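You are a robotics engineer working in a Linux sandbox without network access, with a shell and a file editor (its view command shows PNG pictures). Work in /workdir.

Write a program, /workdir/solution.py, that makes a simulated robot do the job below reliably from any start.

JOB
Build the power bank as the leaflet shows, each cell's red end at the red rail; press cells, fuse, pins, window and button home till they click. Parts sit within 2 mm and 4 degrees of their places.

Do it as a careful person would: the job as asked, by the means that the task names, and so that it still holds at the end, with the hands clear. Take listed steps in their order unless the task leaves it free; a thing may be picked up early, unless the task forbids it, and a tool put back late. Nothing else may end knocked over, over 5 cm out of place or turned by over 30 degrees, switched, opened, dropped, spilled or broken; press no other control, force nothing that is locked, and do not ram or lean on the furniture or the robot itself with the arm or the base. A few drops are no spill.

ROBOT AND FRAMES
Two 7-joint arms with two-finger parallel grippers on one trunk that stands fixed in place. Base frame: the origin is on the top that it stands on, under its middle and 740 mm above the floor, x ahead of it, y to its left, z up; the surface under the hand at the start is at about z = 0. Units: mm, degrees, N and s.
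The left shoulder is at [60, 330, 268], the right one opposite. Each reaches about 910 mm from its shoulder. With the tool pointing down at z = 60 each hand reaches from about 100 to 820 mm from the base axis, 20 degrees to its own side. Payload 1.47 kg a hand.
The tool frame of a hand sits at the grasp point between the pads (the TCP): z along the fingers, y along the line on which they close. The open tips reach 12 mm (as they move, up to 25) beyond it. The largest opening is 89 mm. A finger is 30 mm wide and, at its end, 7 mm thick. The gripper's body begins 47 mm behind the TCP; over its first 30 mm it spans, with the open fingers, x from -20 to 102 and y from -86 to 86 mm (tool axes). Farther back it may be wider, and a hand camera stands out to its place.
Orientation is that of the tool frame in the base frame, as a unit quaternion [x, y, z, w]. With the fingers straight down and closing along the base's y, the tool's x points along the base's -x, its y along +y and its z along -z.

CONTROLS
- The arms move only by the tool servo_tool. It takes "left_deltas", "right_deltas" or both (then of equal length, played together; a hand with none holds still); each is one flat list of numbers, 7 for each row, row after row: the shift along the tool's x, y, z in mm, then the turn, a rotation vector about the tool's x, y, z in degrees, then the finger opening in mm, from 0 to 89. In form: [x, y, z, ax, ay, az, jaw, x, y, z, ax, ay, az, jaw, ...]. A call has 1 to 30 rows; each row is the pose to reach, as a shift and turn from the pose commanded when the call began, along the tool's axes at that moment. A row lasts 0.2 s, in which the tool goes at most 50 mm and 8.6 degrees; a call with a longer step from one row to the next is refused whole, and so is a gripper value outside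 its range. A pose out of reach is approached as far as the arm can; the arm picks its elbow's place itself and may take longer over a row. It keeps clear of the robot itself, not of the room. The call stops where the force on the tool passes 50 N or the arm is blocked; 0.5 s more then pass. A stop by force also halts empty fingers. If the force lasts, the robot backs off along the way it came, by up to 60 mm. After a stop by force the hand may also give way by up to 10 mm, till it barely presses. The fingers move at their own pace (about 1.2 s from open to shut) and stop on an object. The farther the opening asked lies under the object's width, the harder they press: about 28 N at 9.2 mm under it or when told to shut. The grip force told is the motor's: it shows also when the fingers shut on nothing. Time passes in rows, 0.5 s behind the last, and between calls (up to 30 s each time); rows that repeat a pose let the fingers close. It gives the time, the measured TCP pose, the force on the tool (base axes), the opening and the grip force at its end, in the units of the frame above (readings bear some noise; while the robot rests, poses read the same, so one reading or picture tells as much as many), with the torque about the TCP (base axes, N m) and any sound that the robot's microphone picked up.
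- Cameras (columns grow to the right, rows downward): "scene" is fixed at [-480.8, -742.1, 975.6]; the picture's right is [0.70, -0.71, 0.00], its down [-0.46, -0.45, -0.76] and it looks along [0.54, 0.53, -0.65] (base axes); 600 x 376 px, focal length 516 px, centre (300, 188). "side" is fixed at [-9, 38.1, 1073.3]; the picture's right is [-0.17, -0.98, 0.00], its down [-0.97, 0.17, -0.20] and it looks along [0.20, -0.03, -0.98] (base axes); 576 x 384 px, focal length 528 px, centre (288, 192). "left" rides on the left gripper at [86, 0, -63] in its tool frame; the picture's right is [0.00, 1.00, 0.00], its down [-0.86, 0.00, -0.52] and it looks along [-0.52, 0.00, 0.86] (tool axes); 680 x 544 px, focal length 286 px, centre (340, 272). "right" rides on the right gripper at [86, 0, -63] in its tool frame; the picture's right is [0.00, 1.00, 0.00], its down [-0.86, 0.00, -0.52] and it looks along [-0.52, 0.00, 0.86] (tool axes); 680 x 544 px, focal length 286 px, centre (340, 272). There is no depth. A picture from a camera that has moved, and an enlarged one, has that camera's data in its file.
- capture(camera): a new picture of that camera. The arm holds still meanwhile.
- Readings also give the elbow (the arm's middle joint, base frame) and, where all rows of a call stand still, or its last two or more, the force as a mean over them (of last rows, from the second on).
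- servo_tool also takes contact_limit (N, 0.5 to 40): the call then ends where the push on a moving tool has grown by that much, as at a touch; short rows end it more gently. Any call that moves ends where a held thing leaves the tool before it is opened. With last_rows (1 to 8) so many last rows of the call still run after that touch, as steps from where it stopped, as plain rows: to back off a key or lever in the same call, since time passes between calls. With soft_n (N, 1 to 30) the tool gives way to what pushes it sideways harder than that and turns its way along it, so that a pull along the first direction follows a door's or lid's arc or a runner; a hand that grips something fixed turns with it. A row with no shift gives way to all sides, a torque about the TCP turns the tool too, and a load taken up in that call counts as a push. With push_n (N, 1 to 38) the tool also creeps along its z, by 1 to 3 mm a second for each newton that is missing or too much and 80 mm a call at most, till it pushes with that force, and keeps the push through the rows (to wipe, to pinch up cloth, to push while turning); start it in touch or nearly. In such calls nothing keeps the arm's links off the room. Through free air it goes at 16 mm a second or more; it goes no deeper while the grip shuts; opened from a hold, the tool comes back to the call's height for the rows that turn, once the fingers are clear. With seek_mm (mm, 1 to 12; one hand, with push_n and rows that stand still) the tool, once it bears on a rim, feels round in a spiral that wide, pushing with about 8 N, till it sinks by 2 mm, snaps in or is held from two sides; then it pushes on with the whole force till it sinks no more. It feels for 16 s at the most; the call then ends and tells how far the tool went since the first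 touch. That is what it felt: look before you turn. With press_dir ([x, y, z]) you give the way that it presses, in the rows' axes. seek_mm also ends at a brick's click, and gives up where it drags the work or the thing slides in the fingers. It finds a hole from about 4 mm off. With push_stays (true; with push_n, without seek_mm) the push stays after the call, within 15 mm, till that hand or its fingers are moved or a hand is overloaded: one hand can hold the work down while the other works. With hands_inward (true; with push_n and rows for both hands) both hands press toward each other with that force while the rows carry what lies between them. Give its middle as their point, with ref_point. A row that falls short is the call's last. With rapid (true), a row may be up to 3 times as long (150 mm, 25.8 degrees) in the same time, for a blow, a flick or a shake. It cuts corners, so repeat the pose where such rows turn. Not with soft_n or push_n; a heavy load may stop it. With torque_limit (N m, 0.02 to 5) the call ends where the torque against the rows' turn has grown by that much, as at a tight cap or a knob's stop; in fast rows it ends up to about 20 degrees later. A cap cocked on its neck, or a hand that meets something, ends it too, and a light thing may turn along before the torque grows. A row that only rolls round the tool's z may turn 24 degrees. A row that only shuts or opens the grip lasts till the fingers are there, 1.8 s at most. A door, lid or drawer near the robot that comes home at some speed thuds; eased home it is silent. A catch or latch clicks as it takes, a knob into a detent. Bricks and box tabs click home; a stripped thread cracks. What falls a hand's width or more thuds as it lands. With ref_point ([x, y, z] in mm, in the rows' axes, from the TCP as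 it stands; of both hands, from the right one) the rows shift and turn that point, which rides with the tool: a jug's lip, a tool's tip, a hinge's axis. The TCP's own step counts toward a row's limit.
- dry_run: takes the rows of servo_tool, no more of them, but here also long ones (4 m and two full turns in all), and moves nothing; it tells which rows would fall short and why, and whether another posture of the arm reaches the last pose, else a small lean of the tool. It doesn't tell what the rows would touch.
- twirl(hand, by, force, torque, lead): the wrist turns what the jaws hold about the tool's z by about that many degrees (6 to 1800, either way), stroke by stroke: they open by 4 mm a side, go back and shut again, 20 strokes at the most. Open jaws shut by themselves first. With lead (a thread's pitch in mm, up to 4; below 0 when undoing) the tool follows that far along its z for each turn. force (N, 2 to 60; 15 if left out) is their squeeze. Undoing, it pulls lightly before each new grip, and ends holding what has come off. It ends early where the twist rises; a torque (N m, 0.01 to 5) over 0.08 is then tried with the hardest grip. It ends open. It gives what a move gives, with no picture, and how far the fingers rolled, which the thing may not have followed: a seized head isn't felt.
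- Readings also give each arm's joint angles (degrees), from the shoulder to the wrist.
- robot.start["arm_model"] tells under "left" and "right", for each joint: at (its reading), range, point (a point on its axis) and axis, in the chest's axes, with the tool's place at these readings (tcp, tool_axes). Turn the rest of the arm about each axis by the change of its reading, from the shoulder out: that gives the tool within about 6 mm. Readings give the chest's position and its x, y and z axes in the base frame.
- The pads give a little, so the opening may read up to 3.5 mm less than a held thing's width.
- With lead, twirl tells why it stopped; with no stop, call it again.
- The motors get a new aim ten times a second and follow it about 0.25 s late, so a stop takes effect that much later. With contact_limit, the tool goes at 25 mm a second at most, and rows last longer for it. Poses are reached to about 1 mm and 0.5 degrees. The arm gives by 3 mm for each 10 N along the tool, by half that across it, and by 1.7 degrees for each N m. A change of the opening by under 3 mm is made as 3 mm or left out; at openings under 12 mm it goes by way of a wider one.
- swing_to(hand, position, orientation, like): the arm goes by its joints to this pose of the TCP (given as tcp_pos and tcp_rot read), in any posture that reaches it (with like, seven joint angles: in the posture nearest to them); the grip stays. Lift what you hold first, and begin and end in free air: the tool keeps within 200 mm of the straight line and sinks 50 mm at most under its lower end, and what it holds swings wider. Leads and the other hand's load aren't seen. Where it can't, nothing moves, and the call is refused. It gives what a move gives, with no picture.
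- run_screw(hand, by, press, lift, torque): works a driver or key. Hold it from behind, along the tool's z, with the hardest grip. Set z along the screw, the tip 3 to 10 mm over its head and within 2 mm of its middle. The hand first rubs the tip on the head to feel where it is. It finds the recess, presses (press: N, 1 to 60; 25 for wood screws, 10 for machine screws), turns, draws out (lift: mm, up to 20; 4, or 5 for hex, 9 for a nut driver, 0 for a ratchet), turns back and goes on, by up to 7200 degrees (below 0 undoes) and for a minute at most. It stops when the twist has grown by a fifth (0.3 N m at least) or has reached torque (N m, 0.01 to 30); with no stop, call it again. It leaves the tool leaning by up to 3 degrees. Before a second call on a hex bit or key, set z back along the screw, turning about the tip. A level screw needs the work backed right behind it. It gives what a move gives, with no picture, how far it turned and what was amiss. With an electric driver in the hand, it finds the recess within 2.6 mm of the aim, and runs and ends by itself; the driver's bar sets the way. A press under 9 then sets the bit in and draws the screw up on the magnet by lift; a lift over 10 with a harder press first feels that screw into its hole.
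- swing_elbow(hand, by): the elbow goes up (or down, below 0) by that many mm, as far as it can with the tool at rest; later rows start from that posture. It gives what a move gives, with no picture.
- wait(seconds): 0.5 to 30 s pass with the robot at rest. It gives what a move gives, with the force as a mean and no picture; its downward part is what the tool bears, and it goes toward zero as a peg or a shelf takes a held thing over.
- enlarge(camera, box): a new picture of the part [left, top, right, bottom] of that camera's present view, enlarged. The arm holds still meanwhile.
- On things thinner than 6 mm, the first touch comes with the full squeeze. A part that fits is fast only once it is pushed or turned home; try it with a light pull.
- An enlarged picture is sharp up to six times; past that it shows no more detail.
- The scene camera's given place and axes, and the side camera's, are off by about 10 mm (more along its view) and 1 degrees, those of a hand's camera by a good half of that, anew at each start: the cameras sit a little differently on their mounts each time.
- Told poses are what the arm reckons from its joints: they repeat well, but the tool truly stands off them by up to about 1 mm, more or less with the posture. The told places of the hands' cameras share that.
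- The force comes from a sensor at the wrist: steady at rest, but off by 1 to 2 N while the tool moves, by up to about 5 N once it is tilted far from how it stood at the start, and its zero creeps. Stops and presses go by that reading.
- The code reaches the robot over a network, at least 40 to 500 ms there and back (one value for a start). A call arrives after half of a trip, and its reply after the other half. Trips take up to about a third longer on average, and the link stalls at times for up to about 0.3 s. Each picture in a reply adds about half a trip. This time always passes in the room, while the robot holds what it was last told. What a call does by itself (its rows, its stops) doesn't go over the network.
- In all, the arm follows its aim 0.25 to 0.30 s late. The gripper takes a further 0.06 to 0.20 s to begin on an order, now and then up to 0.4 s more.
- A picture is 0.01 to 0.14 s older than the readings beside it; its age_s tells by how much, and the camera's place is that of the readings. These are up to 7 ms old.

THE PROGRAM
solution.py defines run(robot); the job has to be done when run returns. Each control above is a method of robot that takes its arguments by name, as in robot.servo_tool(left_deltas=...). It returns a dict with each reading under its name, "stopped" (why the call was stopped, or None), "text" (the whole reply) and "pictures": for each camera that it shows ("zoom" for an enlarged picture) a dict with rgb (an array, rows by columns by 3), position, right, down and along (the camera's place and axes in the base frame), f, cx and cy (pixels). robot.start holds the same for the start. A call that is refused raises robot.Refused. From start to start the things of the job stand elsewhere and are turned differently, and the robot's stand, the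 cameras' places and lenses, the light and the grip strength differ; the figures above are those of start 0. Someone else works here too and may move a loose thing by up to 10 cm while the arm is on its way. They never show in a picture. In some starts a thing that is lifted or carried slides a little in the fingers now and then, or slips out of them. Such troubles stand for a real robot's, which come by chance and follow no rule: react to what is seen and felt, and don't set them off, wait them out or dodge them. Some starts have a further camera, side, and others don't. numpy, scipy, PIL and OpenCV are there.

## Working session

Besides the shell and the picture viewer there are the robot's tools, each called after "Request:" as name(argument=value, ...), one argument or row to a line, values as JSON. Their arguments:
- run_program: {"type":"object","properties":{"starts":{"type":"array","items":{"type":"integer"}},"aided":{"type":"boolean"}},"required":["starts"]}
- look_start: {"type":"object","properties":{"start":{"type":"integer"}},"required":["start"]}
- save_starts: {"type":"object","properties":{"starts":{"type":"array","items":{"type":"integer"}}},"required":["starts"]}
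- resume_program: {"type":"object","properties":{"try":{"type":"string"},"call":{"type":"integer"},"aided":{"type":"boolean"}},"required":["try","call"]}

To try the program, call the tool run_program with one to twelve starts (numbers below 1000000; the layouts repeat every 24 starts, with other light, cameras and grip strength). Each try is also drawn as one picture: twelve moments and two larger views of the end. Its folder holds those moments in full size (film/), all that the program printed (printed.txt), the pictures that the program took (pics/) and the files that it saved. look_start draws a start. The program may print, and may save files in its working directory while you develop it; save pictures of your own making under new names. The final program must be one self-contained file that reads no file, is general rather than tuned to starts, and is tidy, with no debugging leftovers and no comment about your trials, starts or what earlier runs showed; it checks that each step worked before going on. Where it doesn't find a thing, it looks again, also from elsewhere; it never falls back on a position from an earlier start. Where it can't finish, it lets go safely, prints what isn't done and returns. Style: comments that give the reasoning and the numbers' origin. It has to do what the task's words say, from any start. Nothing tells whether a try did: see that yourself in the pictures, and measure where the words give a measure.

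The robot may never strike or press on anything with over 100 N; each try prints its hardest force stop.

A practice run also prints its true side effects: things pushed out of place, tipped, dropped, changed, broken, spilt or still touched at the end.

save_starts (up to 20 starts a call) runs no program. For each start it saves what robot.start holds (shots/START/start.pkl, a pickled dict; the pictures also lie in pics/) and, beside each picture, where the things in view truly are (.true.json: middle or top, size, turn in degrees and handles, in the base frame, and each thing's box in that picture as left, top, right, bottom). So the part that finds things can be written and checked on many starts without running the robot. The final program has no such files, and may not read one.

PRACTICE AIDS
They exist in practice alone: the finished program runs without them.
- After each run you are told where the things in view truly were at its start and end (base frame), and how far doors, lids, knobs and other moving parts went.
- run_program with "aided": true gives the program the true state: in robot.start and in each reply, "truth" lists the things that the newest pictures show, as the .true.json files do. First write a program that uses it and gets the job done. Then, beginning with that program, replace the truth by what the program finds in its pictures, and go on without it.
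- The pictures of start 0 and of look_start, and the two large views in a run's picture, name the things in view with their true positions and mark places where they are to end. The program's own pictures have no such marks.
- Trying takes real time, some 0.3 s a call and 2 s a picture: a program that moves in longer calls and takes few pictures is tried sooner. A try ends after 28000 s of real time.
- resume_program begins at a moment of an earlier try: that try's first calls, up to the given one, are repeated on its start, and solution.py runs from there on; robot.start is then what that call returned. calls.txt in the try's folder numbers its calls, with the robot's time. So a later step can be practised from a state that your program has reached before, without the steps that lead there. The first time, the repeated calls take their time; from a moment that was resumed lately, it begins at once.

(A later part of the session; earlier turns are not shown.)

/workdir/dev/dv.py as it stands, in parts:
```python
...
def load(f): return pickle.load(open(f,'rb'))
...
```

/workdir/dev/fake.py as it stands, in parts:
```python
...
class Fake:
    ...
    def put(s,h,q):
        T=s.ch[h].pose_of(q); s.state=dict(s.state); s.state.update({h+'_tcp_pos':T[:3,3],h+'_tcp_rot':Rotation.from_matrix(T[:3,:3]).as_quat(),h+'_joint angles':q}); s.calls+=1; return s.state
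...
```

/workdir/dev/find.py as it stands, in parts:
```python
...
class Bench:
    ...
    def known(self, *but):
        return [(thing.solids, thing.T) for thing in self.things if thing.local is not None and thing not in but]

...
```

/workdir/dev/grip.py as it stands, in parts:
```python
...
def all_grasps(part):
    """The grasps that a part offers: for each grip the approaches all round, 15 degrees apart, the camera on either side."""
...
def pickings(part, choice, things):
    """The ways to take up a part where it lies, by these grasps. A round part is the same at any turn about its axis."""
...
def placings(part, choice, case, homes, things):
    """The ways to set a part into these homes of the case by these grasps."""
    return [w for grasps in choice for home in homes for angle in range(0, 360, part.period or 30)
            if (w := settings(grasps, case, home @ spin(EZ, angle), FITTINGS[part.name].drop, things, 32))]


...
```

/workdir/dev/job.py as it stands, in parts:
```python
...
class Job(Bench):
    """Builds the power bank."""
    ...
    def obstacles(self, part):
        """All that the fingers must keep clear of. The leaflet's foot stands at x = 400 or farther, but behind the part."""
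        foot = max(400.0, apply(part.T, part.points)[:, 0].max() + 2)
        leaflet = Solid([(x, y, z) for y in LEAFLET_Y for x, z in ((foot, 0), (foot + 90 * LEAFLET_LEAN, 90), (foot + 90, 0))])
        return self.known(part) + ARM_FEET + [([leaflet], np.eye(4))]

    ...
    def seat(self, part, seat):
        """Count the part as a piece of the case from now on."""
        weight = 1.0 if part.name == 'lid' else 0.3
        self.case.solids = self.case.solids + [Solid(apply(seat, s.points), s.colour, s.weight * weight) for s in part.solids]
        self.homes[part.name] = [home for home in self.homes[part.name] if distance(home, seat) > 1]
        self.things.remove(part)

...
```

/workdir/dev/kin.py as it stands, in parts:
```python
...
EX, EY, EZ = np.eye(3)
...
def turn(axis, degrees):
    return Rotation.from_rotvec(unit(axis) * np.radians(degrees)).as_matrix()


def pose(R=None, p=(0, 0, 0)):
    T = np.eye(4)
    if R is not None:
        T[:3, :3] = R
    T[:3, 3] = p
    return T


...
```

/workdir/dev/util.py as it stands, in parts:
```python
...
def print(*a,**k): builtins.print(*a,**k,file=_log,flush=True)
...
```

```bash
cd /workdir/dev; cat eye.py find.py
```

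```text
#IMPORTS
from shapes import *
#END

ON_TABLE = stiffness((10, 10, 0.3), (0.02, 0.02, 10))


def told_camera(shot):
    axes = np.array([shot['right'], shot['down'], shot['along']]).T
    return pose(Rotation.from_matrix(axes).as_matrix(), shot['position'])


class Hand(Arm):
    """An arm with its camera."""

    def __init__(self, rig, name):
        super().__init__(rig, name)
        self.lens = rig.robot.start['pictures'][name]
        self.told_mount = self.mount = inv(self.T) @ told_camera(self.lens)
        self.finger_pictures = []

    def develop(self, shot):
        # the camera's axes are told with more digits than the tool's quaternion
        tool = pose((told_camera(shot) @ inv(self.told_mount))[:3, :3], self.T[:3, 3])
        screens = [(fingers(round(hand.gap, 1)), T) for hand, T in ((self, tool), (self.other, self.other.T))]
        pic = Picture(shot, tool @ self.mount, screens)
        pic.tool = tool
        keep(self, shot, pic)  #DEV
        return pic

    def enlarged(self, box):
        return self.rig.call('enlarge', camera=self.name, box=[int(round(v)) for v in box])['pictures']['zoom']

    def picture(self, points=None):
        """A picture of the whole view, or enlarged (up to six times) to just hold these points."""
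        if points is None:
            return self.develop(self.rig.call('capture', camera=self.name)['pictures'][self.name])
        size = np.array(self.lens['rgb'].shape[1::-1])
        c = apply(inv(self.T @ self.mount), points)
        pixels = np.clip((self.lens['cx'], self.lens['cy']) + self.lens['f'] * c[:, :2] / np.maximum(c[:, 2:], 1), 0, size)
        low, high = pixels.min(axis=0), pixels.max(axis=0)
        half = size / 2 * np.clip(((high - low) / size).max(), 1 / 6, 1)
        middle = np.clip((low + high) / 2, half, size - half)
        return self.develop(self.enlarged([*(middle - half), *(middle + half)]))

    def panorama(self):
        """The whole view at twice the detail, from four enlarged quarters."""
        h, w = self.lens['rgb'].shape[:2]
        tiles = [[self.enlarged([u, v, u + w / 2, v + h / 2]) for u in (0, w / 2)] for v in (0, h / 2)]
        return self.develop({**tiles[0][0], 'rgb': np.vstack([np.hstack([tile['rgb'] for tile in row]) for row in tiles])})

    def facing(self, point, far, yaw, tilt, above=0.2):
        """The tool pose from which the camera sees the point from that far, above the fingers in its picture."""
        axes = down(yaw, tilt)
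        return pose(axes, np.asarray(point, float) - axes @ apply(self.mount, far * unit((0, -above, 1))))

    def go_to_any(self, poses):
        """Go to the one of these poses that is easiest to reach."""
        self.other.park()
        if self.jaw < 89 and not self.load:                         # open fingers hide least
            self.rise()
            self.set_jaw(89)
        _, run, _ = self.postures([[T] for T in poses], tries=8, floor=CLUTTER_TOP)
        for k in list(dict.fromkeys(run))[:3]:
            try:
                return self.travel([poses[k]])
            except NoWay:
                pass
        raise NoWay(f'no viewpoint for the {self.name} camera')

    def find_fingers(self):
        """Place the camera by the two finger tips, seen against the bare wall ahead."""
        self.park()
        self.travel([pose(down(0, -38), self.T[:3, 3])])
        for jaw in (89, 20):
            self.set_jaw(jaw)
            solids = fingers(round(self.gap, 1))
            if jaw == 89:
                pic = self.picture()
                pic.screens = []
                cube = np.array([(x, y, z) for x, y, _ in lattice(14, 2) for z in range(-14, 15, 2)]) @ pic.tool[:3, :3].T
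                T = match(solids, [pic.tool], [pic], cube, blur=1.5)[0][1]
                self.mount = inv(T) @ pic.T
            tips = [s.points for s in solids[1::4]]
            for points in tips if jaw == 89 else [np.vstack(tips)]:
                pic = self.picture(apply(self.T, np.vstack([points + d for d in (-6, 6)])))
                pic.screens, pic.solids = [], solids
                self.finger_pictures.append(pic)
        self.calibrate()

    def calibrate(self, case=None, pics=()):
        """Fit the camera's place on the hand to the finger pictures and, with the case's pose, to pictures of the case."""
        case = first = np.eye(4) if case is None else case
        prior = np.zeros((12, 12))
        prior[:6, :6], prior[6:, 6:] = stiffness(8, 0.7), ON_TABLE                # the cameras sit off by about that much
        views = self.finger_pictures + list(pics)
        slack = np.zeros((len(views), 6))
        for reach in (3, 2, 1.5, 1, 0.7, 0.7):
            terms = []
            for pic, own in zip(views, slack):
                pic.T = pic.tool @ self.mount
                on_case = pic in pics
                T = moved(case, own) if on_case else pic.tool
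                A, offset, weight, _ = edge_terms(pic, CASE if on_case else pic.solids, T, reach)
                R = pic.T[:3, :3]
                by_mount = -A @ np.block([[R, np.cross(R.T, T[:3, 3] - pic.eye).T], [np.zeros((3, 3)), R]])
                terms.append((np.hstack([by_mount, A * on_case]), A * on_case, offset, weight))
            drift = np.r_[offset_of(inv(self.told_mount) @ self.mount, np.eye(4)), offset_of(case, first)]
            step, own = solve_edges(terms, prior, drift, slack, reach / 2)
            self.mount, case, slack = self.mount @ moved(np.eye(4), step[:6]), moved(case, step[6:]), slack + own
        for pic in views:
            pic.T = pic.tool @ self.mount
        print(self.name, 'mount', (self.mount - self.told_mount)[:3, 3], np.degrees(drift[3:6]), 'slack', slack[:, :3].std(0))  #DEV
        return case
#IMPORTS
from eye import *
#END

UP, DOWN = (0, 0, 1), (0, 0, -1)
FLANKS = [(1, 0, 0), (-1, 0, 0), (0, 1, 0), (0, -1, 0)]


def resting(up):
    """The orientation of a thing that turns this side of it up."""
    return frame(EX if abs(unit(up)[0]) < 0.9 else EY, up)[:3, :3].T


class Thing:
    """A thing on the table or in a hand. It is found by cues: a colour, the least and most length and the least
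    width of its patch, and that patch's middle on the thing. ups: the sides that it may turn up. period: the turn about
    its z axis after which it looks the same; 0 if it is round. levels: how high its lowest point may lie."""

    def __init__(self, name, solids, cues, ups=(UP,), period=360, levels=(0, 4)):
        self.name, self.solids, self.cues, self.ups, self.period, self.levels = name, solids, cues, ups, period, levels
        self.points = np.vstack([s.points for s in solids])
        self.middle = (self.points.min(axis=0) + self.points.max(axis=0)) / 2
        self.radius = np.linalg.norm(self.points - self.middle, axis=1).max()
        self.big = self.radius > 100
        self.hand = self.local = None

    @property
    def T(self):
        return self.local if self.hand is None else self.hand.T @ self.local

    @property
    def place(self):
        return apply(self.T, self.middle)

    def put(self, T, hand=None):
        """Note its pose (None if it is lost), and the hand that holds it."""
        self.hand, self.local = hand, T if hand is None else inv(hand.T) @ T

    def leeway(self, height=0.7):
        return stiffness((10, 10, height), (0.1, 0.1, 10) if self.big else (4, 4, 10) if self.radius > 25 else 12)

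    def levelled(self, T, level):
        """The pose nearest to T in which it rests squarely on a level face at that height."""
        up, k = T[2, :3], np.abs(T[2, :3]).argmax()
        side = np.eye(3)[k] * np.sign(up[k]) if self.period or k == 2 else unit(up * (1, 1, 0))
        flat = pose(T[:3, :3] @ Rotation.align_vectors([up], [side])[0].as_matrix(), apply(T, self.middle)) @ shift(*-self.middle)
        return shift(z=level - apply(flat, self.points)[:, 2].min()) @ flat

    def judge(self, T, pics, prior, known, reaches=(3, 2, 1.2, 0.8, 0.5)):
        """The pose near T that close pictures show, as (merit, pose). The merit counts sharp edges and right colours alike."""
        T, share = fit(self.solids, T, pics, prior, reaches, known)
        return (share + agreement(pics, self.solids, T, blur=0.6, screens=known)[0]) / 2, T

    def locate(self, pics, spot, point, known, radius, angle=None):
        """Its best pose with that spot of it within radius of the point, as (agreement, pose). angle: that of its sides."""
        found = []
        for up in self.ups:
            period = (self.period or 1) if up in (UP, DOWN) else 360
            yaws = np.arange(0, period, min(20, 280 / self.radius))
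            if angle is not None:
                yaws = [angle + a + d for a in range(0, period, 90) for d in (-2, 0, 2)]
            poses = [pose(turn(EZ, yaw) @ resting(up), point) @ shift(*-np.asarray(spot, float)) for yaw in yaws]
            poses = [shift(z=-apply(T, self.points)[:, 2].min()) @ T for T in poses]
            found += match(self.solids, poses, pics, lattice(radius, max(1.5, radius / 6), self.levels), max(1.6, radius / 8))[:1]
        best = max(score for score, _ in found)
        poses = [fit(self.solids, T, pics, self.leeway(), screens=known)[0] for score, T in found if score > max(0.15, 0.7 * best)]
        return max([(agreement(pics, self.solids, T, blur=0.6, screens=known)[0], T) for T in poses] or [(0, None)], key=lambda f: f[0])

    def candidates(self, pics, known):
        """Poses at which the pictures may show this thing, as (agreement, pose), the best first."""
        found = []
        for colour, shortest, longest, thin, spot in self.cues:
            alike = [(solids, T) for solids, T in known if solids not in (LID_TRAY, PARTS_TRAY) and any(s.colour == colour for s in solids)]
            height, tried = np.mean(self.levels) + (spot[2] if self.big else 7), []
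            for middle, length, angle in patches(pics, colour, height, alike, thin):
                if shortest < length < longest and all(np.linalg.norm(middle - p) > 6 for p in tried):
                    tried.append(middle)
                    long = self.radius > 50
                    found.append(self.locate(best_views(pics, middle), spot, middle, known, 15 if long else 7.5, angle if long else None))
        return sorted(found, key=lambda f: -f[0])


def best_views(pics, point, n=3):
    """The pictures that show this point, the steepest first."""
    showing = [pic for pic in pics if pic.inside(pic.project(point)) and np.isinf(depth_to(pic.screens, pic.eye, np.array([point - pic.eye]))[0])]
    return sorted(showing or pics, key=lambda pic: -unit(pic.eye - point)[2])[:n]


def all_things():
    """The things, in the order in which they are looked for: what is found explains its patches away."""
    rolling = [UP, (0, 1, 0.35), (0, 1, 0), (0, 1, -0.35), DOWN]
    return ([Thing('case', CASE, [('red', 70, 160, 1, (-16.5, 35.4, 18)), ('grey', 170, 250, 21, (0, 0, 12))], levels=(0,)),
             Thing('parts tray', PARTS_TRAY, [('blue', 200, 300, 3, (0, 0, 4))], levels=(0,)),
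             Thing('lid tray', LID_TRAY, [('blue', 200, 300, 3, (0, 0, 4))], levels=(0,)),
             Thing('lid', LID, [('grey', 150, 240, 21, (0, 0, 18))])]
            + [Thing('pad', PAD, [('white', 100, 160, 7, (0, 0, 5))], period=180, levels=(0, 4, 11)) for _ in range(2)]
            + [Thing('cell', CELL, [('red', 10, 45, 3, (0, 0, 27))], [(0, 1, -0.17), (0, 1, 0), (0, 1, 0.17)], 0, (0, 5)) for _ in range(6)]
            + [Thing('pin', PIN, [('orange', 8, 45, 5, (0, 0, 6))], rolling, 0) for _ in range(4)]
            + [Thing('button', BUTTON, [('red', 8, 30, 5, (0, 0, 4))], rolling, 0),
               Thing('torch', TORCH, [('yellow', 8, 30, 1, (0, 6.5, 14))]),
               Thing('fuse', FUSE, [('yellow', 8, 35, 3, (0, 0, 6))], [UP, (0, 1, 0), DOWN, (1, 0, 0)], 180),
               Thing('board', BOARD, [('black', 8, 50, 5, (0, 0, 13)), ('pcb', 15, 50, 1, (0, 3, 8))]),
               Thing('window', WINDOW, [('black', 10, 35, 7, (0, 0, 6))], period=90)])


SURE = 0.4                                                          # things agree by 0.5 to 0.9, look-alikes by less
SPOTS = (('right', (260, -300)), ('left', (240, -20)), ('left', (260, 170)), ('left', (250, 340)))     # these cover the table


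class Bench:
    """The robot, and what it knows of the things on the table."""

    def __init__(self, robot):
        self.rig = Rig(robot, Hand)
        self.things = all_things()
        self.case = self.things[0]
        self.random = np.random.default_rng(2)

    def known(self, *but):
        return [(thing.solids, thing.T) for thing in self.things if thing.local is not None and thing not in but]

    def overlook(self, hand, spot, stray=0.0):
        """A panorama of the table round this spot, from a viewpoint that strays by about so many mm."""
        point = np.array([*(spot + self.random.normal(0, stray, 2)), 0])
        yaws = self.random.permutation(12)[:4 if stray else 12] * 30
        hand.go_to_any([hand.facing(point, 270, yaw, tilt, 0.1) for yaw in yaws for tilt in (15, 25)])
        pic = hand.panorama()
        pic.screens += [(thing.solids, thing.T) for thing in self.things if thing.hand]
        return pic

    def calibrate(self):
        """Find each camera's place on its hand, by its own fingers and by the case seen from all round."""
        hands = self.rig.right, self.rig.left
        for hand in hands:
            hand.find_fingers()
        for stray in (0, 30, 60, 60):
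            self.search([self.overlook(hands[0], (220, -80), stray)], [self.case])
            if self.case.T is not None:
                break
        else:
            raise Failed('the case is nowhere to be seen')
        for hand in hands:
            pics = []
            for yaw in range(0, 360, 90):
                with contextlib.suppress(NoWay):
                    hand.go_to_any([hand.facing(self.case.T[:3, 3], 190, yaw + d, tilt) for d in (-30, 0, 30) for tilt in (-10, 0, 10)])
                    pics.append(hand.picture(apply(self.case.T, self.case.points * 1.1)))
            self.case.put(hand.calibrate(self.case.T, pics))

    def possible(self, thing, T):
        """Whether a thing can be there: not inside another, and not in the leaflet, which shows pictures of them all."""
        x, y, _ = place = apply(T, thing.middle)
        if x > LEAFLET_FOOT_X + 12 and LEAFLET_Y[0] < y < LEAFLET_Y[1]:
            return False
        if thing.big:
            return all(np.linalg.norm(place - t.place) > 60 for t in self.things if t.local is not None and 'tray' in t.name and 'tray' in thing.name)
        return gaps(apply(T, [[thing.solids[0].middle]]), self.known(thing), 5).min() > 0.8

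    def search(self, pics, things):
        """Look in the pictures for those of these things that are lost."""
        for name in dict.fromkeys(thing.name for thing in things if thing.local is None):
            lost = [thing for thing in things if thing.name == name and thing.local is None]
            for score, T in lost[0].candidates(pics, self.known()):
                if lost and score > SURE * (0.7 if 'tray' in name else 1) and self.possible(lost[0], T):
                    print('found', name, round(score, 2), apply(T, lost[0].middle))  #DEV
                    lost.pop().put(T)
                    continue
                print('  not', name, round(score, 2), T is not None and T[:3, 3]) if score > 0.3 else 0  #DEV

    def survey(self, stray=0.0):
        """Look over the whole table: forget what is no longer at its place, and find what is lost."""
        TAG[0] = 'sur'  #DEV
        pics = []
        for name, spot in SPOTS:
            for hand in sorted(self.rig.arms, key=lambda hand: (bool(hand.load), hand.name != name)):
                with contextlib.suppress(NoWay):
                    pics.append(self.overlook(hand, spot, stray))
                    break
        for thing in self.things:
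            if thing.local is not None and thing.hand is None:
                views = best_views(pics, thing.place)
                T = fit(thing.solids, thing.T, views, thing.leeway(), screens=self.known(thing))[0]
                if agreement(views, thing.solids, T, blur=0.6, screens=self.known(thing))[0] < 0.75 * SURE:
                    print('gone', thing.name, thing.place)  #DEV
                    thing.put(None)
        self.search(pics, self.things)

    def close_ups(self, place, reach):
        """Two close pictures of what lies within reach of this place, from sides at least 30 degrees apart."""
        hands, pics = sorted(self.rig.arms, key=lambda hand: hand.chain.side * (-170 - place[1])), []
        for hand, ranges in [(hand, ranges) for hand in hands for ranges in ((130, 160), (200, 250))]:
            views = [hand.facing(place, far + reach, yaw, tilt, 0.1) for yaw in range(0, 360, 30)
                     for far, tilt in ((ranges[0], 0), (ranges[0], 25), (ranges[1], 45), (ranges[1], -15))]
            with contextlib.suppress(NoWay):
                while len(pics) < 2:
                    hand.go_to_any([T for T in views if all(unit((T @ hand.mount)[:3, 3] - place) @ unit(pic.eye - place) < 0.86 for pic in pics)])
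                    pics.append(hand.picture(around(place[None], reach)))
        if not pics:
            raise NoWay('no camera gets there')
        return pics

    def inspect(self, part):
        """Look at a part closely, and set it and its neighbours right."""
        TAG[0] = 'look_' + part.name  #DEV
        place, reach = part.place, max(part.radius + 10, 42)
        pics = self.close_ups(place, reach)
        known = self.known(part)
        starts = [part.T] if part.radius > 50 else [part.T, part.locate(pics, part.middle, place, known, 9)[1]]
        found = [part.judge(T, pics, part.leeway(2), known) for T in starts if T is not None]
        # Most things lie flat, which two pictures alone tell only to some degrees; so that reading gets a head start.
        free = max(found, key=lambda f: f[0])[1]
        for level in part.levels:
            merit, T = part.judge(part.levelled(free, level), pics, stiffness((5, 5, 0.15), (0.05, 0.05, 5)), known)
            found.append((merit + 0.04, T))
        merit, T = max(found, key=lambda f: f[0])
        print('inspect', part.name, [round(f[0], 2) for f in found], place, apply(T, part.middle), 'tilt', np.degrees(np.arccos(T[2, 2])).round())  #DEV
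        if merit < SURE:
            part.put(None)
            raise Failed(f'the {part.name} is not where it was')
        part.put(T)
        for thing in self.things:
            if thing is not part and thing.local is not None and thing.hand is None and np.linalg.norm(thing.place - place) < reach + thing.radius:
                T, share = fit(thing.solids, thing.T, pics, stiffness((2, 2, 0.5), (0.05, 0.05, 0.5) if thing.big else 5), screens=self.known(thing))
                if share > 0.3:
                    thing.put(T)
        return pics
```

```bash
cd /workdir/dev; cat grip.py drive.py util.py mk.py dry.py lg.sh mo.py tf.py
```

```text
#IMPORTS
from find import *
#END
from collections import namedtuple

# A grip is the box between the two pads in the part's frame, the axis along which they close, and a cost.
Grip = namedtuple('Grip', 'x y z axis cost')
# homes: where the part goes in the case. entry: how high above there it first meets the case. drop: from how high above
# there it may be let go. top: where it is pressed, above its home; None if it is only laid in.
Fitting = namedtuple('Fitting', 'grips homes entry sunk drop top')
FITTINGS = {
    'board': Fitting([Grip((-12, 12), (-16, 16), (3, 14.5), 1, 0), Grip((-13, 13), (-15, 15), (0, 8.5), 0, 0)],
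                     [shift(67.9, -16.85, 3)], 11, 4.5, 3.5, None),
    'torch': Fitting([Grip((-12, 12), (-8, 8), (0.5, 14.5), 1, 0), Grip((-13, 13), (-7, 7), (0.5, 14.5), 0, 2)],
                     [shift(67.9, 24.9, 3)], 11, 4.5, 3.5, None),
    'fuse': Fitting([Grip((-9, 9), (-2.6, 2.6), (0, 12.1), 1, 0), Grip((-9.4, 9.4), (-2.6, 2.6), (0, 12.1), 0, 0)],
                    [shift(68, 8, 11)], 6.5, 4.8, 3, 12.15),
    'cell': Fitting([Grip((-8.5, 8.5), (-4, 4), (-32.5, 32.5), 2, 0), Grip((0, 0), (-9, 9), (-14, 14), 1, 0)],
                    [frame(EX, EY, (x, 0, 12)) for x in BAYS], 15, 11, 13, 9),
    'pad': Fitting([Grip((-14, 14), (-6, 6), (0, 5), 1, 0)], [shift(-16.55, 20 * a, 21) for a in SIDES], 4, 2.5, 1.5, None),
    'lid': Fitting([Grip((-30, 7), (-6.5, 6.5), (18, 27), 1, 0)], [shift(0, 0, 12)], 13, 1.5, 0, None),
    'pin': Fitting([Grip((0, 0), (-6.8, 6.8), (0, 12.5), 1, 0), Grip((0, 0), (-2.5, 2.5), (-11.5, 0), 1, 2),
                    Grip((-2, 2), (-1, 1), (-12, 13.05), 2, 8)], [shift(x, y, 15.5) for x, y in CORNERS], 12, 7, 4, 13.05),
    'window': Fitting([Grip((-11, 11), (-11.9, 11.9), (0, 6), 1, 0), Grip((-11.9, 11.9), (-11, 11), (0, 6), 0, 0)],
                      [shift(68, -17.8, 30)], 3, 2, 0, 6.3),
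    'button': Fitting([Grip((0, 0), (-7.4, 7.4), (0, 7.5), 1, 0), Grip((0, 0), (-2.95, 2.95), (-5, 0), 1, 2),
                       Grip((-2, 2), (-1, 1), (-5, 7.9), 2, 8)], [shift(67.9, 18.05, 30)], 5, 3.5, 1, 7.9)}
ASIDE = [0] + [a * x for x in (3, 6, 7.5, 9, 10.5, 12, 13.2, 14.3, 15.5, 17, 20) for a in SIDES]     # from the pads' middle
ARM_FEET = [([rod(66, (0, 14)), rod(52, (0, 90))], shift(60, 330 * a)) for a in SIDES] + [([rod(60, (0, 90))], np.eye(4))]

# Grasps that differ only by a shift of the part between the pads: its poses in the tool frame, and their costs.
Grasps = namedtuple('Grasps', 'width local costs')
# Those grasps with the part at one pose: the tool's poses, their costs, and for a home the heights of letting go.
Way = namedtuple('Way', 'grasps tools costs drops home', defaults=(None, None))


def opening(width):
    """How wide the fingers stand round a part: 3 mm clear on each side, and not under the 12 mm that they reach directly."""
    return max(width + 6.0, 12.5)


@functools.lru_cache(None)
def hand_points(width):
    """Points on the outside of the room that the hand takes up as it closes on that width. They are 4 mm apart, so
    that nothing slips between them."""
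    def rim(half, corner, end, back):
        points = [(half - corner + corner * np.cos(a), end - corner + corner * np.sin(a)) for a in (0, np.pi / 4, np.pi / 2)]
        points += [(half, z) for z in np.arange(end - corner - 4, end - back, -4)] + [(x, end) for x in np.arange(1.7, half - corner - 1, 3.5)]
        return [(a * x, z) for x, z in points for a in SIDES]

    tip, shut, wide = tip_reach(width), width / 2, opening(width) / 2
    layers = [(rim(14.7, 2.9, tip - 1.2, 12), [shut + 0.3]), (rim(16, 3.8, tip, 36), np.linspace(shut + 2, wide + 7, 3)),
              (rim(7.8, 5.5, tip - 7.9, 24), [wide + 10.5, wide + 14]), (rim(19, 2, tip - 37, 4), [wide + 12, wide + 24]),
              ([(x, -47) for x in range(-20, 103, 15)], [0, 25]), ([(x, -47) for x in (-20, 0, 20)], [wide + 30, wide + 42])]
    return np.array([(x, a * y, z) for outline, ys in layers for x, z in outline for y in ys for a in SIDES])


def tightness(gap):
    """The cost of passing something by this gap. Places are known to half a mm, so 3 mm are plenty."""
    return np.where(gap > 0.45, 2 * np.maximum(3 - gap, 0) ** 2, np.inf)


def crowding(tools, width, things):
    """What speaks against the hand closing at each of these poses, among these things on the table."""
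    points = hand_points(width) @ tools[:, :3, :3].transpose(0, 2, 1) + tools[:, None, :3, 3]
    cost = tightness(points[..., 2].min(axis=1))
    ok = np.isfinite(cost)
    if ok.any():
        cost[ok] += tightness(gaps(points[ok], things, 3)).sum(axis=0)
    return cost


@functools.lru_cache(None)
def all_grasps(part):
    """The grasps that a part offers: for each grip the approaches all round, 15 degrees apart, the camera on either side."""
    found = []
    for grip in FITTINGS[part.name].grips:
        bounds, across = np.array(grip[:3], float), np.eye(3)[grip.axis]
        width, middle = np.ptp(bounds[grip.axis]), bounds.mean(axis=1)
        bounds[grip.axis] = middle[grip.axis]
        face = np.unique(np.stack(np.meshgrid(*[np.linspace(a, b, 9) for a, b in bounds]), axis=-1).reshape(-1, 3), axis=0)
        wider = [([s], np.eye(4)) for s in part.solids if np.abs((s.points - middle) @ across).max() > width / 2 + 1]
        tip = tip_reach(width)
        rolls = range(0, 360, 15) if part.period else [0] if grip.axis == 2 else range(0, 181, 15)
        for roll, side in [(roll, side) for roll in rolls for side in SIDES]:
            z = turn(across, roll) @ (EX if grip.axis == 2 else -EZ)
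            R = np.array([np.cross(side * across, z), side * across, z]).round(6)
            first = ((face - middle) @ z).min()
            local = np.array([pose(R, (x, 0, tip - 1.2 - bite - first) - R @ middle)
                              for x in ASIDE for bite in (2.3, 3.1, 4, 5, 6.5, 8, 10, 12)])
            x, _, z = np.moveaxis(face @ R.T + local[:, None, :3, 3], 2, 0)
            inside = np.minimum.reduce([14.7 - np.abs(x), tip - 1.2 - z, (11.8 + tip - np.abs(x) - z) / np.sqrt(2)])     # the pad's outline
            bite, covered = inside.max(axis=1), inside > 0
            centre = (x * covered).sum(axis=1) / np.maximum(covered.sum(axis=1), 1)
            lever = np.abs(centre - (R @ part.middle)[0] - local[:, 0, 3])
            costs = grip.cost + np.where(bite > 1.6, 2 * np.maximum(5 - bite, 0) ** 2, np.inf) + 0.15 * np.abs(centre) + 0.2 * lever + 4 * (1 - covered.mean(axis=1))
            costs += 0.3 * tightness(gaps((hand_points(width) - local[:, None, :3, 3]) @ R, wider, 3)).sum(axis=0)
            ok = np.isfinite(costs)
            if ok.any():
                found.append(Grasps(width, local[ok], costs[ok]))
    return found


def way(grasps, T, things, steepest=50):
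    """The grasps on a part at pose T; None if the hand has no room or leans by more than steepest degrees."""
    R = T[:3, :3] @ grasps.local[0, :3, :3].T
    lean, roll = np.degrees(np.arccos(np.clip(-R[2, 2], -1, 1))), np.degrees(np.arcsin(min(abs(R[2, 1]), 1)))
    if lean > steepest or roll > 35:
        return None
    tools = T @ np.linalg.inv(grasps.local)
    costs = grasps.costs + (lean / 15) ** 2 + (roll / 8) ** 2 + crowding(tools, grasps.width, things)
    return Way(grasps, tools, costs) if np.isfinite(costs).any() else None


def pickings(part, choice, things):
    """The ways to take up a part where it lies, by these grasps. A round part is the same at any turn about its axis."""
    poses = [part.T]
    if not part.period:
        level = frame(EZ if abs(part.T[2, 2]) < 0.95 else EX, part.T[:3, 2], part.T[:3, 3])
        poses = [level @ spin(EZ, a) for a in range(0, 360, 15)]
    return [w for grasps in choice for T in poses if (w := way(grasps, T, things))]


def settings(grasps, base, seat, drop, things, steepest):
    """The way to set a part down at base @ seat by these grasps, each let go as low as the fingers allow, or None."""
    drops, costs = np.linspace(drop, 0, int(np.ceil(drop / 2)) + 1), []
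    for height in drops:
        found = way(grasps._replace(costs=0 * grasps.costs), base @ shift(z=height) @ seat, things, steepest)
        if found is None:
            break
        costs.append(found.costs + 1.5 * height)
    if costs:
        return Way(grasps, base @ seat @ np.linalg.inv(grasps.local), np.min(costs, axis=0), drops[np.argmin(costs, axis=0)], seat)
    return None


def placings(part, choice, case, homes, things):
    """The ways to set a part into these homes of the case by these grasps."""
    return [w for grasps in choice for home in homes for angle in range(0, 360, part.period or 30)
            if (w := settings(grasps, case, home @ spin(EZ, angle), FITTINGS[part.name].drop, things, 32))]


def heights(grasps):
    """How low and how high the finger plates reach along the part's z axis, for each grasp."""
    tip = tip_reach(grasps.width)
    z = (np.array([(x, 0, h) for x in (-16, 16) for h in (tip, tip - 40)]) - grasps.local[:, None, :3, 3]) @ grasps.local[0, :3, 2]
    return z.min(axis=1), z.max(axis=1)


def upright(grasps):
    """Whether these grasps come straight down the part's z axis."""
    return grasps.local[0, 2, 2] < -0.999


def gives(part, grasps):
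    """Whether a hand with these grasps leaves the top of a small part to the other: it comes from below, or from the
    side with its camera below."""
    x, _, z = grasps.local[0, :3, 2]
    return part.radius < 25 and (x < -0.985 or z > 0.985)


def sharing(giving, taking):
    """What speaks against each pair of two hands' grasps on one part; the second hand takes it from above."""
    return tightness(heights(taking)[0] - heights(giving)[1][:, None] - 0.2)


def run_to(tool, height=CLUTTER_TOP + 12):
    """The tool's poses for coming down along its axis, from above everything on the table."""
    back = max((height + 8 - apply(tool, (0, 0, 25))[2]) / -tool[2, 2], 20)
    return [tool @ shift(z=-back), tool]


def spheres_round(part):
    """Spheres that cover a held part, in the tool frame."""
    low, high = part.points.min(axis=0), part.points.max(axis=0)
    counts = np.ceil((high - low) / 42).astype(int)
    size = (high - low) / counts
    return [(apply(part.local, low + size * np.add(k, 0.5)), np.linalg.norm(size) / 2) for k in np.ndindex(*counts)]
RESUME = None
STOP = 99
def checkpoint(job, k):
    hands = {h.name: dict(mount=h.mount, told_mount=h.told_mount, jaw=h.jaw, aim=h.aim, parked=h.parked) for h in job.rig.arms}
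    start = {k: v for k, v in job.rig.first.items() if k != 'pictures'}
    start['pictures'] = {h: job.rig.first['pictures'][h] for h in hands}
    pickle.dump(dict(start=start, hands=hands, k=k, calls=job.rig.calls, homes=job.homes, seats=job.seats,
                     things=[(t.name, t.local) for t in job.things]), open(f'ck{k}.pkl', 'wb'))
    print(f'==== {k} {ORDER[k] if k < len(ORDER) else "end"} call {job.rig.calls} clock {job.rig.reply["clock"]:.0f} real {time.time() - T0:.0f} cpu {time.process_time():.0f} rss {resource.getrusage(0).ru_maxrss // 1000}')
T0 = time.time()
_seat = Job.seat
def seat(self, part, seat):
    self.seats.append((part.name, seat)); _seat(self, part, seat)
Job.seat = seat
class Proxy:
    def __init__(s, robot, start): s._r, s.start = robot, start
    def __getattr__(s, k): return getattr(s._r, k)
def run(robot):
    import traceback
    try:
        if RESUME:
            ck = pickle.loads(RESUME)
            job = Job(Proxy(robot, ck['start'])); job.seats = []
            job.rig.first, job.rig.reply, job.rig.calls = ck['start'], robot.start, ck['calls']
            for h in job.rig.arms: h.__dict__.update(ck['hands'][h.name])
            for name, s in ck['seats']: job.seat(next(t for t in job.things if t.name == name), s)
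            for t, (name, T) in zip(job.things, ck['things']): assert t.name == name; t.put(T)
            first = ck['k']
        else:
            job = Job(robot); job.rig.first = robot.start; job.seats = []
            job.calibrate(); job.survey(); first = 0
        for k in range(first, min(len(ORDER), STOP)):
            checkpoint(job, k)
            job.fit_one(ORDER[k])
        checkpoint(job, k + 1)
        for h in job.rig.arms: h.park()
    except Exception:
        print(traceback.format_exc()); builtins.print(traceback.format_exc()[-300:])
import pickle,time,builtins,os
np.set_printoptions(precision=2,suppress=True,linewidth=200)
_log=open('log.txt','w')
def print(*a,**k): builtins.print(*a,**k,file=_log,flush=True)
KNOWN=('clock','left_','right_','chest','left joints','right joints')
def brief(r,h,tag=''):
    t=[l for l in r['text'].split('\n') if not l.startswith(KNOWN)]
    print(tag,round(r['clock'],1),h,r[h+'_tcp_pos'],'F',r[h+'_force'],'gap',r[h+'_finger_gap'],r[h+'_finger_force'],t or '')
_n=[0]; TAG=['']
def keep(hand,shot,pic):
    _n[0]+=1; name=f'p{_n[0]:03d}_{hand.name[0]}_{TAG[0]}'
    d={k:v for k,v in shot.items() if k!='rgb'}; d.update(tool=pic.tool,mount=hand.mount,told=hand.told_mount,gap=hand.gap,oT=hand.other.T,ogap=hand.other.gap,hand=hand.name)
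    pickle.dump(d,open(name+'.pkl','wb')); cv2.imwrite(name+'.png',shot['rgb'][...,::-1]); pic.name=name
    if resource.getrusage(0).ru_maxrss>480000: print('MEMORY',resource.getrusage(0).ru_maxrss); os._exit(3)
import resource,signal
signal.alarm(5000); cv2.setNumThreads(1)
# mk.py [stop] [checkpoint file]
import sys,re,pickle
out=''
for f in 'kin vis arm shapes eye find grip job util drive'.split():
    out+=re.sub(r'#IMPORTS.*?#END\n','',open(f'/workdir/dev/{f}.py').read(),flags=re.S)+'\n\n'
if len(sys.argv)>1: out=out.replace('STOP = 99','STOP = '+sys.argv[1])
if len(sys.argv)>2:
    ck=pickle.load(open(sys.argv[2],'rb')); print('resume at call',ck['calls'],'step',ck['k'])
    import numpy as np
    for p in ck['start']['pictures'].values(): p['rgb']=np.zeros((544,680,0),np.uint8)
    out=out.replace('RESUME = None','RESUME = '+repr(pickle.dumps(ck)))
open('/workdir/solution.py','w').write(out)
import sys,os,time,traceback,re
from fake import *
def one(n):
    d=f'/tmp/dry/{n}'; os.makedirs(d,exist_ok=True); os.chdir(d)
    g={}; exec(compile(open('/workdir/solution.py').read(),'/workdir/solution.py','exec'),g)
    robot=Fake(n); J=g['Job']; H=g['Hand']
    class P:
        screens=property(lambda s:[1,2])
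    g['fit']=lambda solids,T,*a,**k:(T,1.0); g['agreement']=lambda *a,**k:[0.9]; H.picture=lambda h,*a:(lambda p:(setattr(p,'eye',(h.T@h.mount)[:3,3]),p)[1])(P())
    def survey(s,stray=0):
        for t,(name,T) in zip(s.things,pickle.load(open(f'/workdir/dev/found/{n}.pkl','rb'))):
            if name=='window' and 5<T[2,3]<9: T=shift(z=9-T[2,3])@T
            low=apply(T,t.points)[:,2].min()
            t.put(shift(z=max(0,-low))@T)
    J.calibrate=lambda s:[h.park() for h in s.rig.arms]; J.survey=survey
    def inspect(s,part): s.close_ups(part.place,max(part.radius+10,42))
    J.inspect=inspect
    co=J.close_on; W=[0]
    def close_on(s,part,hand,width,local): W[0]=width; co(s,part,hand,width,local); W[0]=0
    J.close_on=close_on
    st=robot.servo_tool; held={}
    def servo(**k):
        r=st(**k)
        for h in('left','right'):
            if h+'_deltas' in k:
                j=k[h+'_deltas'][6]
                if W[0] and j<W[0]: held[h]=W[0]
                if j>held.get(h,0): held[h]=0
                r[h+'_finger_gap']=max(j,held.get(h,0)-1)
        r['text']='heard: snap' if r['left_finger_gap']==0 or r['right_finger_gap']==0 else ''; return r
    robot.servo_tool=servo
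    sw=robot.swing_to; ns=[0]
    def swing(**k): ns[0]+=1; return sw(**k)
    robot.swing_to=swing
    t0=time.time(); g['run'](robot); log=open('log.txt').read()
    out=''
    for block in log.split('==== ')[1:]:
        name=block.split()[1]; pl=re.findall(r"plan \[\(np.float64\(([\d.]+)\), '(.)",block); pr=re.findall(r'proceed (.)',block)
        out+=name[:3]+':'+''.join(f'{h}{float(c):.0f}' for c,h in pl)+''.join(pr).replace('i','')+('!' if 'FAILED' in block else '')+' '
    print(n,out,'swings',ns[0],'t',round(time.time()-t0),set(re.findall('FAILED (.*)',log)) or '',flush=True)
if __name__=='__main__':
    from multiprocessing import Pool
    with Pool(2,maxtasksperchild=1) as p: p.map(one,[int(a) for a in sys.argv[1:]],1)
#!/bin/bash
# lg.sh run [from step] [to step]
awk -v a=${2:-0} -v b=${3:-99} '/^====/{k=$2; on=(k>=a && k<=b)} on' /workdir/runs/$1/log.txt | grep -v -E "^found|^  not" | sed -E 's/np.float64\(([^)]*)\)/\1/g; s/ +/ /g' | cut -c1-${W:-260}
# mo.py run pattern [cols] : montage of kept pictures
import sys,glob,cv2,numpy as np
fs=[f for p in sys.argv[2].split(',') for f in sorted(glob.glob(f'/workdir/runs/{sys.argv[1]}/p*{p}*.png'))]
cols=int(sys.argv[3]) if len(sys.argv)>3 else 4
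w=1360//cols; h=w*4//5; W=np.zeros((-(-len(fs)//cols)*h,cols*w,3),np.uint8)
for k,f in enumerate(fs):
    im=cv2.resize(cv2.imread(f),(w,h),interpolation=cv2.INTER_AREA); cv2.putText(im,f.split('/')[-1][1:-4],(3,12),0,.45,(0,255,255),1); W[k//cols*h:k//cols*h+h,k%cols*w:k%cols*w+w]=im
cv2.imwrite('/tmp/a.png',W)
from dv import *
import find
from find import *
import time
NAMES={'case':'power bank case','lid':'power bank lid','pad':'cell pad','cell':'round cell','pin':'corner pin','torch':'torch module','fuse':'flat fuse','board':'socket board'}
def one(run,n):
    pics=[lp(f) for f in sorted(glob.glob(f'/workdir/runs/{run}_start{n}/p*sur.png'))][:4]
    B=Bench.__new__(Bench); B.things=all_things(); tr=truth(n); t0=time.time(); out=f'{n}: '; L=[]
    find.print=lambda *a: L.append(a)
    B.search(pics,B.things)
    for name in dict.fromkeys(t.name for t in B.things):
        group=[t for t in B.things if t.name==name]; got=[t for t in group if t.T is not None]
        err=[min([np.linalg.norm(t.place-x['centre']) for x in tr if x['name']==NAMES.get(name)] or [0]) for t in got]
        if name=='pin': err=sorted(err)[:3]
        sc=[l[2] for l in L if l[:2]==('found',name)]; no=[l[2] for l in L if l[:2]==('  not',name) and all(np.linalg.norm(l[3]-t.T[:3,3])>25 for t in got)]
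        out+=f"{name[:3]} {100*min(sc or [0]):.0f}"+(f"/{100*max(no):.0f}" if no else '')+(f" e{max(err):.0f}" if got and max(err)>3 else '')+(' MISSING' if len(got)<len(group) else '')+'; '
    print(out,round(time.time()-t0),flush=True)
    pickle.dump([(t.name,t.T) for t in B.things],open(f'/workdir/dev/found/{n}.pkl','wb'))
if __name__=='__main__':
    from multiprocessing import Pool
    def f(a): one(*a.split(':')[:1],int(a.split(':')[1]))
    cv2.setNumThreads(1)
    with Pool(2) as p: p.map(f,sys.argv[1:],1)
```

```bash
cd /workdir/dev; grep -v -E "^approach|^closed|^let go|^hold|^case" /tmp/dry/9/log.txt | sed -E 's/np.float64\(([^)]*)\)/\1/g' | awk '/==== 9/{on=1} on' | head -40 | cut -c1-220; python3 -c "
import pickle,numpy as np
np.set_printoptions(precision=1,suppress=True)
for n,T in pickle.load(open('found/9.pkl','rb')): print(n,None if T is None else (T[:3,3],np.degrees(np.arctan2(T[1,0],T[0,0])).round()))"
```

```text
==== 9 pad call 217 clock 258 real 23 cpu 23 rss 100
plan [(81.1, 'left', 12.0, 2), (82.9, 'right', 12.0, 2), (92.9, 'left', 12.0, 2), (94.4, 'right', 12.0, 2)] picks 13 {'left': 20, 'right': 16}
hover pad 0.95 [0. 0. 0. 0. 0. 0.] local [-9.27  0.   25.11] lean 44.0
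proceed put_down 50.0
put down pad [320. -90.   2.] [21.08] [0.]
plan [(106.8, 'left', 12.0, 2), (107.6, 'left', 12.0, 2), (108.7, 'left', 12.0, 2), (108.8, 'left', 12.0, 2), (108.9, 'right', 12.0, 2)] picks 14 {'left': 4, 'right': 4}
hover pad 0.95 [ 0.  0.  0. -0. -0. -0.] local [-2.5   0.   25.68] lean 0.0
proceed put_down 100.0
put down pad [320. -90.   2.] [10.32] [0.]
plan [(157.2, 'left', 12.0, 2), (157.3, 'left', 12.0, 2), (158.9, 'right', 12.0, 2), (159.1, 'left', 12.0, 2), (159.1, 'left', 12.0, 2)] picks 14 {'left': 4, 'right': 4}
hover pad 0.95 [0. 0. 0. 0. 0. 0.] local [ 2.5   0.   25.68] lean 0.0
proceed put_down 150.0
put down pad [320. -90.   2.] [10.29] [0.]
plan [(207.2, 'left', 12.0, 2), (207.7, 'left', 12.0, 2), (208.9, 'left', 12.0, 2), (208.9, 'right', 12.0, 2), (209.2, 'right', 12.0, 2)] picks 14 {'left': 4, 'right': 4}
hover pad 0.95 [0. 0. 0. 0. 0. 0.] local [ 2.5   0.   25.68] lean 0.0
proceed put_down 200.0
put down pad [320. -90.   2.] [10.28] [0.]
plan [(257.5, 'left', 12.0, 2), (258.9, 'right', 12.0, 2), (259.1, 'left', 12.0, 2), (259.3, 'left', 12.0, 2), (259.3, 'left', 12.0, 2)] picks 14 {'left': 4, 'right': 4}
hover pad 0.95 [0. 0. 0. 0. 0. 0.] local [ 2.5   0.   25.68] lean 0.0
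proceed put_down 250.0
put down pad [320. -90.   2.] [10.29] [0.]
plan [(307.2, 'left', 12.0, 2), (307.7, 'left', 12.0, 2), (308.9, 'right', 12.0, 2), (308.9, 'left', 12.0, 2), (309.3, 'left', 12.0, 2)] picks 14 {'left': 4, 'right': 4}
hover pad 0.95 [0. 0. 0. 0. 0. 0.] local [ 2.5   0.   25.68] lean 0.0
proceed put_down 300.0
put down pad [320. -90.   2.] [10.28] [0.]
plan [(357.5, 'left', 12.0, 2), (358.9, 'right', 12.0, 2), (359.1, 'left', 12.0, 2), (359.3, 'right', 12.0, 2), (359.3, 'left', 12.0, 2)] picks 14 {'left': 4, 'right': 4}
hover pad 0.95 [0. 0. 0. 0. 0. 0.] local [ 2.5   0.   25.68] lean 0.0
proceed put_down 350.0
put down pad [320. -90.   2.] [10.29] [0.]
plan [(407.2, 'left', 12.0, 2), (407.7, 'left', 12.0, 2), (408.9, 'left', 12.0, 2), (408.9, 'right', 12.0, 2), (409.2, 'right', 12.0, 2)] picks 14 {'left': 4, 'right': 4}
hover pad 0.95 [0. 0. 0. 0. 0. 0.] local [ 2.5   0.   25.68] lean 0.0
proceed put_down 400.0
put down pad [320. -90.   2.] [10.28] [0.]
plan [(457.5, 'left', 12.0, 2), (458.9, 'right', 12.0, 2), (459.3, 'right', 12.0, 2), (459.3, 'left', 12.0, 2), (459.3, 'left', 12.0, 2)] picks 14 {'left': 4, 'right': 4}
hover pad 0.95 [0. 0. 0. 0. 0. 0.] local [ 2.5   0.   25.68] lean 0.0
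proceed put_down 450.0
put down pad [320. -90.   2.] [10.29] [0.]
plan [(507.2, 'left', 12.0, 2), (507.7, 'left', 12.0, 2), (508.9, 'left', 12.0, 2), (508.9, 'right', 12.0, 2), (509.2, 'left', 12.0, 2)] picks 14 {'left': 4, 'right': 4}
hover pad 0.95 [0. 0. 0. 0. 0. 0.] local [ 2.5   0.   25.68] lean 0.0
proceed put_down 500.0
case (array([213.1, -69.8,  -0.3]), np.float64(-90.0))
parts tray (array([266.8, 180.7,   0.3]), np.float64(2.0))
lid tray (array([ 257.8, -312. ,   -1.1]), np.float64(0.0))
lid (array([ 310.6, -312.6,    3.5]), np.float64(-90.0))
pad (array([ 182.4, -312.5,   10.6]), np.float64(90.0))
pad (array([ 227. , -312.5,   10.9]), np.float64(90.0))
cell (array([462.7,  -6.1,  14.2]), np.float64(2.0))
cell (array([319.9, 273.5,  13.5]), np.float64(92.0))
cell (array([323. , 164.5,  13.2]), np.float64(91.0))
cell (array([321.9, 200.7,  13.3]), np.float64(92.0))
cell (array([324.9,  92.9,  13.6]), np.float64(92.0))
cell (array([324.3, 129. ,  13.8]), np.float64(-88.0))
pin (array([140.3, -51.7,   6.9]), np.float64(160.0))
pin (array([171.9, 235.6,  10.4]), np.float64(-119.0))
pin (array([339.8, 244.3,  11.1]), np.float64(-6.0))
pin (array([132.8, 224.5,   6.4]), np.float64(-168.0))
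button (array([169.7,  75.3,   8.6]), np.float64(2.0))
torch (array([222.1, 351.1,   0.7]), np.float64(-180.0))
fuse (array([248.3, 145.8,  11.7]), np.float64(92.0))
board (array([232.8, 195.4,   3.5]), np.float64(-174.0))
window (array([294.5,  -4.9,   2.4]), np.float64(5.0))
```

View /workdir/start0/pics/000_side.png

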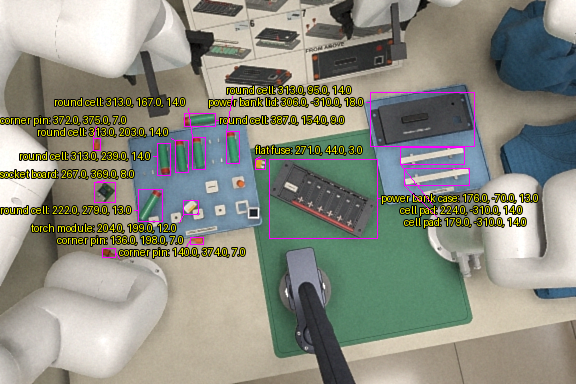

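```bash
cd /workdir/dev; cat fake.py; ls /tmp/dry/9; cat > /tmp/d1.py <<'E'
import sys; sys.path.insert(0,'/workdir/dev')
from fake import *
import job, pickle
from job import *
np.set_printoptions(precision=2,suppress=True,linewidth=200)
ck=pickle.load(open('/tmp/dry/9/ck9.pkl','rb'))
J=Job(Fake(9))
for name,s in ck['seats']: J.seat(next(t for t in J.things if t.name==name),s)
for t,(n,T) in zip(J.things,ck['things']): t.put(T)
part=next(t for t in J.things if t.name=='pad')
part.put(pose(turn(EZ,90),(320,-90,0)))
picks=pickings(part,all_grasps(part),J.obstacles(part))
ends=placings(part,all_grasps(part),J.case.T,J.homes['pad'][:1],J.known(part))
print(len(picks),len(ends))
for e in ends:
    p=[p for p in picks if p.grasps is e.grasps]
    print(e.grasps.local[0,2,:3], e.costs.min(), p and p[0].costs.min(), p and (p[0].costs+e.costs).min())
E
OMP_NUM_THREADS=1 timeout 200 python3 /tmp/d1.py
```

```text
import pickle,json,glob,numpy as np
from arm import *
np.set_printoptions(precision=1,suppress=True,linewidth=200)
class Fake:
    class Refused(Exception): pass
    def __init__(s,n=0):
        s.start=pickle.load(open(f'/workdir/shots/{n}/start.pkl','rb')); s.state=dict(s.start); s.ch={h:Chain(s.start,h) for h in('left','right')}; s.calls=0
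        s.start['truth']=[t for f in glob.glob(f'/workdir/shots/{n}/pics/*.true.json') for t in json.load(open(f))['things']]
        s.state.update(stopped=None,text='')
    def put(s,h,q):
        T=s.ch[h].pose_of(q); s.state=dict(s.state); s.state.update({h+'_tcp_pos':T[:3,3],h+'_tcp_rot':Rotation.from_matrix(T[:3,:3]).as_quat(),h+'_joint angles':q}); s.calls+=1; return s.state
    def swing_to(s,hand,position,orientation,like):
        q,ok=s.ch[hand].solve(pose(Rotation.from_quat(orientation).as_matrix(),position),like); assert ok[0]; s.state['clock']+=4; return s.put(hand,q[0])
    def servo_tool(s,**k):
        for h in s.ch:
            if h+'_deltas' in k:
                q=np.array(s.state[h+'_joint angles']); T=s.ch[h].pose_of(q)
                for r in np.reshape(k[h+'_deltas'],(-1,7)):
                    q,ok=s.ch[h].solve(T@pose(Rotation.from_rotvec(r[3:6],degrees=True).as_matrix(),r[:3]),q); q=q[0]; s.state['clock']+=.2
                s.state[h+'_finger_gap']=r[6]; s.put(h,q)
        return s.state
    def capture(s,camera): return {**s.state,'pictures':{camera:s.shot(camera)}}
    def shot(s,c):
        p=dict(s.start['pictures'][c]); T=lambda st: pose(Rotation.from_quat(st[c+'_tcp_rot']).as_matrix(),st[c+'_tcp_pos'])
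        C=T(s.state)@inv(T(s.start))@pose(np.array([p['right'],p['down'],p['along']]).T,p['position']); p.update(right=C[:3,0],down=C[:3,1],along=C[:3,2],position=C[:3,3]); return p
    def enlarge(s,camera,box): return {**s.state,'pictures':{'zoom':s.shot(camera)}}
ck0.pkl
ck1.pkl
ck2.pkl
ck3.pkl
ck4.pkl
ck5.pkl
ck6.pkl
ck7.pkl
ck8.pkl
ck9.pkl
log.txt
12 20
[ 0.  0. -1.] 2.250113983459136 19.67654320987654 23.65110163778012
[ 0.  0. -1.] 2.250113983459136 19.67654320987654 23.65110163778012
[ 0.  0. -1.] 2.250113983459136 19.67654320987654 23.65110163778012
[ 0.  0. -1.] 2.250113983459136 19.67654320987654 23.65110163778012
[-0.26  0.   -0.97] 0.991161375529261 24.70556050977677 25.696721885306033
[-0.26  0.   -0.97] 1.0090553814664258 24.70556050977677 25.714615891243195
[-0.26  0.   -0.97] 0.991161375529261 24.70556050977677 25.696721885306033
[-0.26  0.   -0.97] 1.0090553814664258 24.70556050977677 25.714615891243195
[-0.5   0.   -0.87] 3.9822303723187105 28.979613221801117 32.96184359411983
[-0.5   0.   -0.87] 4.0180183971839885 28.979613221801117 32.9976316189851
[-0.5   0.   -0.87] 3.9822303723187105 28.979613221801117 32.96184359411983
[-0.5   0.   -0.87] 4.0180183971839885 28.979613221801117 32.9976316189851
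[ 0.5   0.   -0.87] 4.0180183971839885 28.97961322180109 32.997631618985075
[ 0.5   0.   -0.87] 3.9822303723187105 28.97961322180109 32.9618435941198
[ 0.5   0.   -0.87] 4.0180183971839885 28.97961322180109 32.997631618985075
[ 0.5   0.   -0.87] 3.9822303723187105 28.97961322180109 32.9618435941198
[ 0.26  0.   -0.97] 1.0090553814664258 24.70556050977677 25.714615891243195
[ 0.26  0.   -0.97] 0.991161375529261 24.70556050977677 25.696721885306033
[ 0.26  0.   -0.97] 1.0090553814664258 24.70556050977677 25.714615891243195
[ 0.26  0.   -0.97] 0.991161375529261 24.70556050977677 25.696721885306033
```

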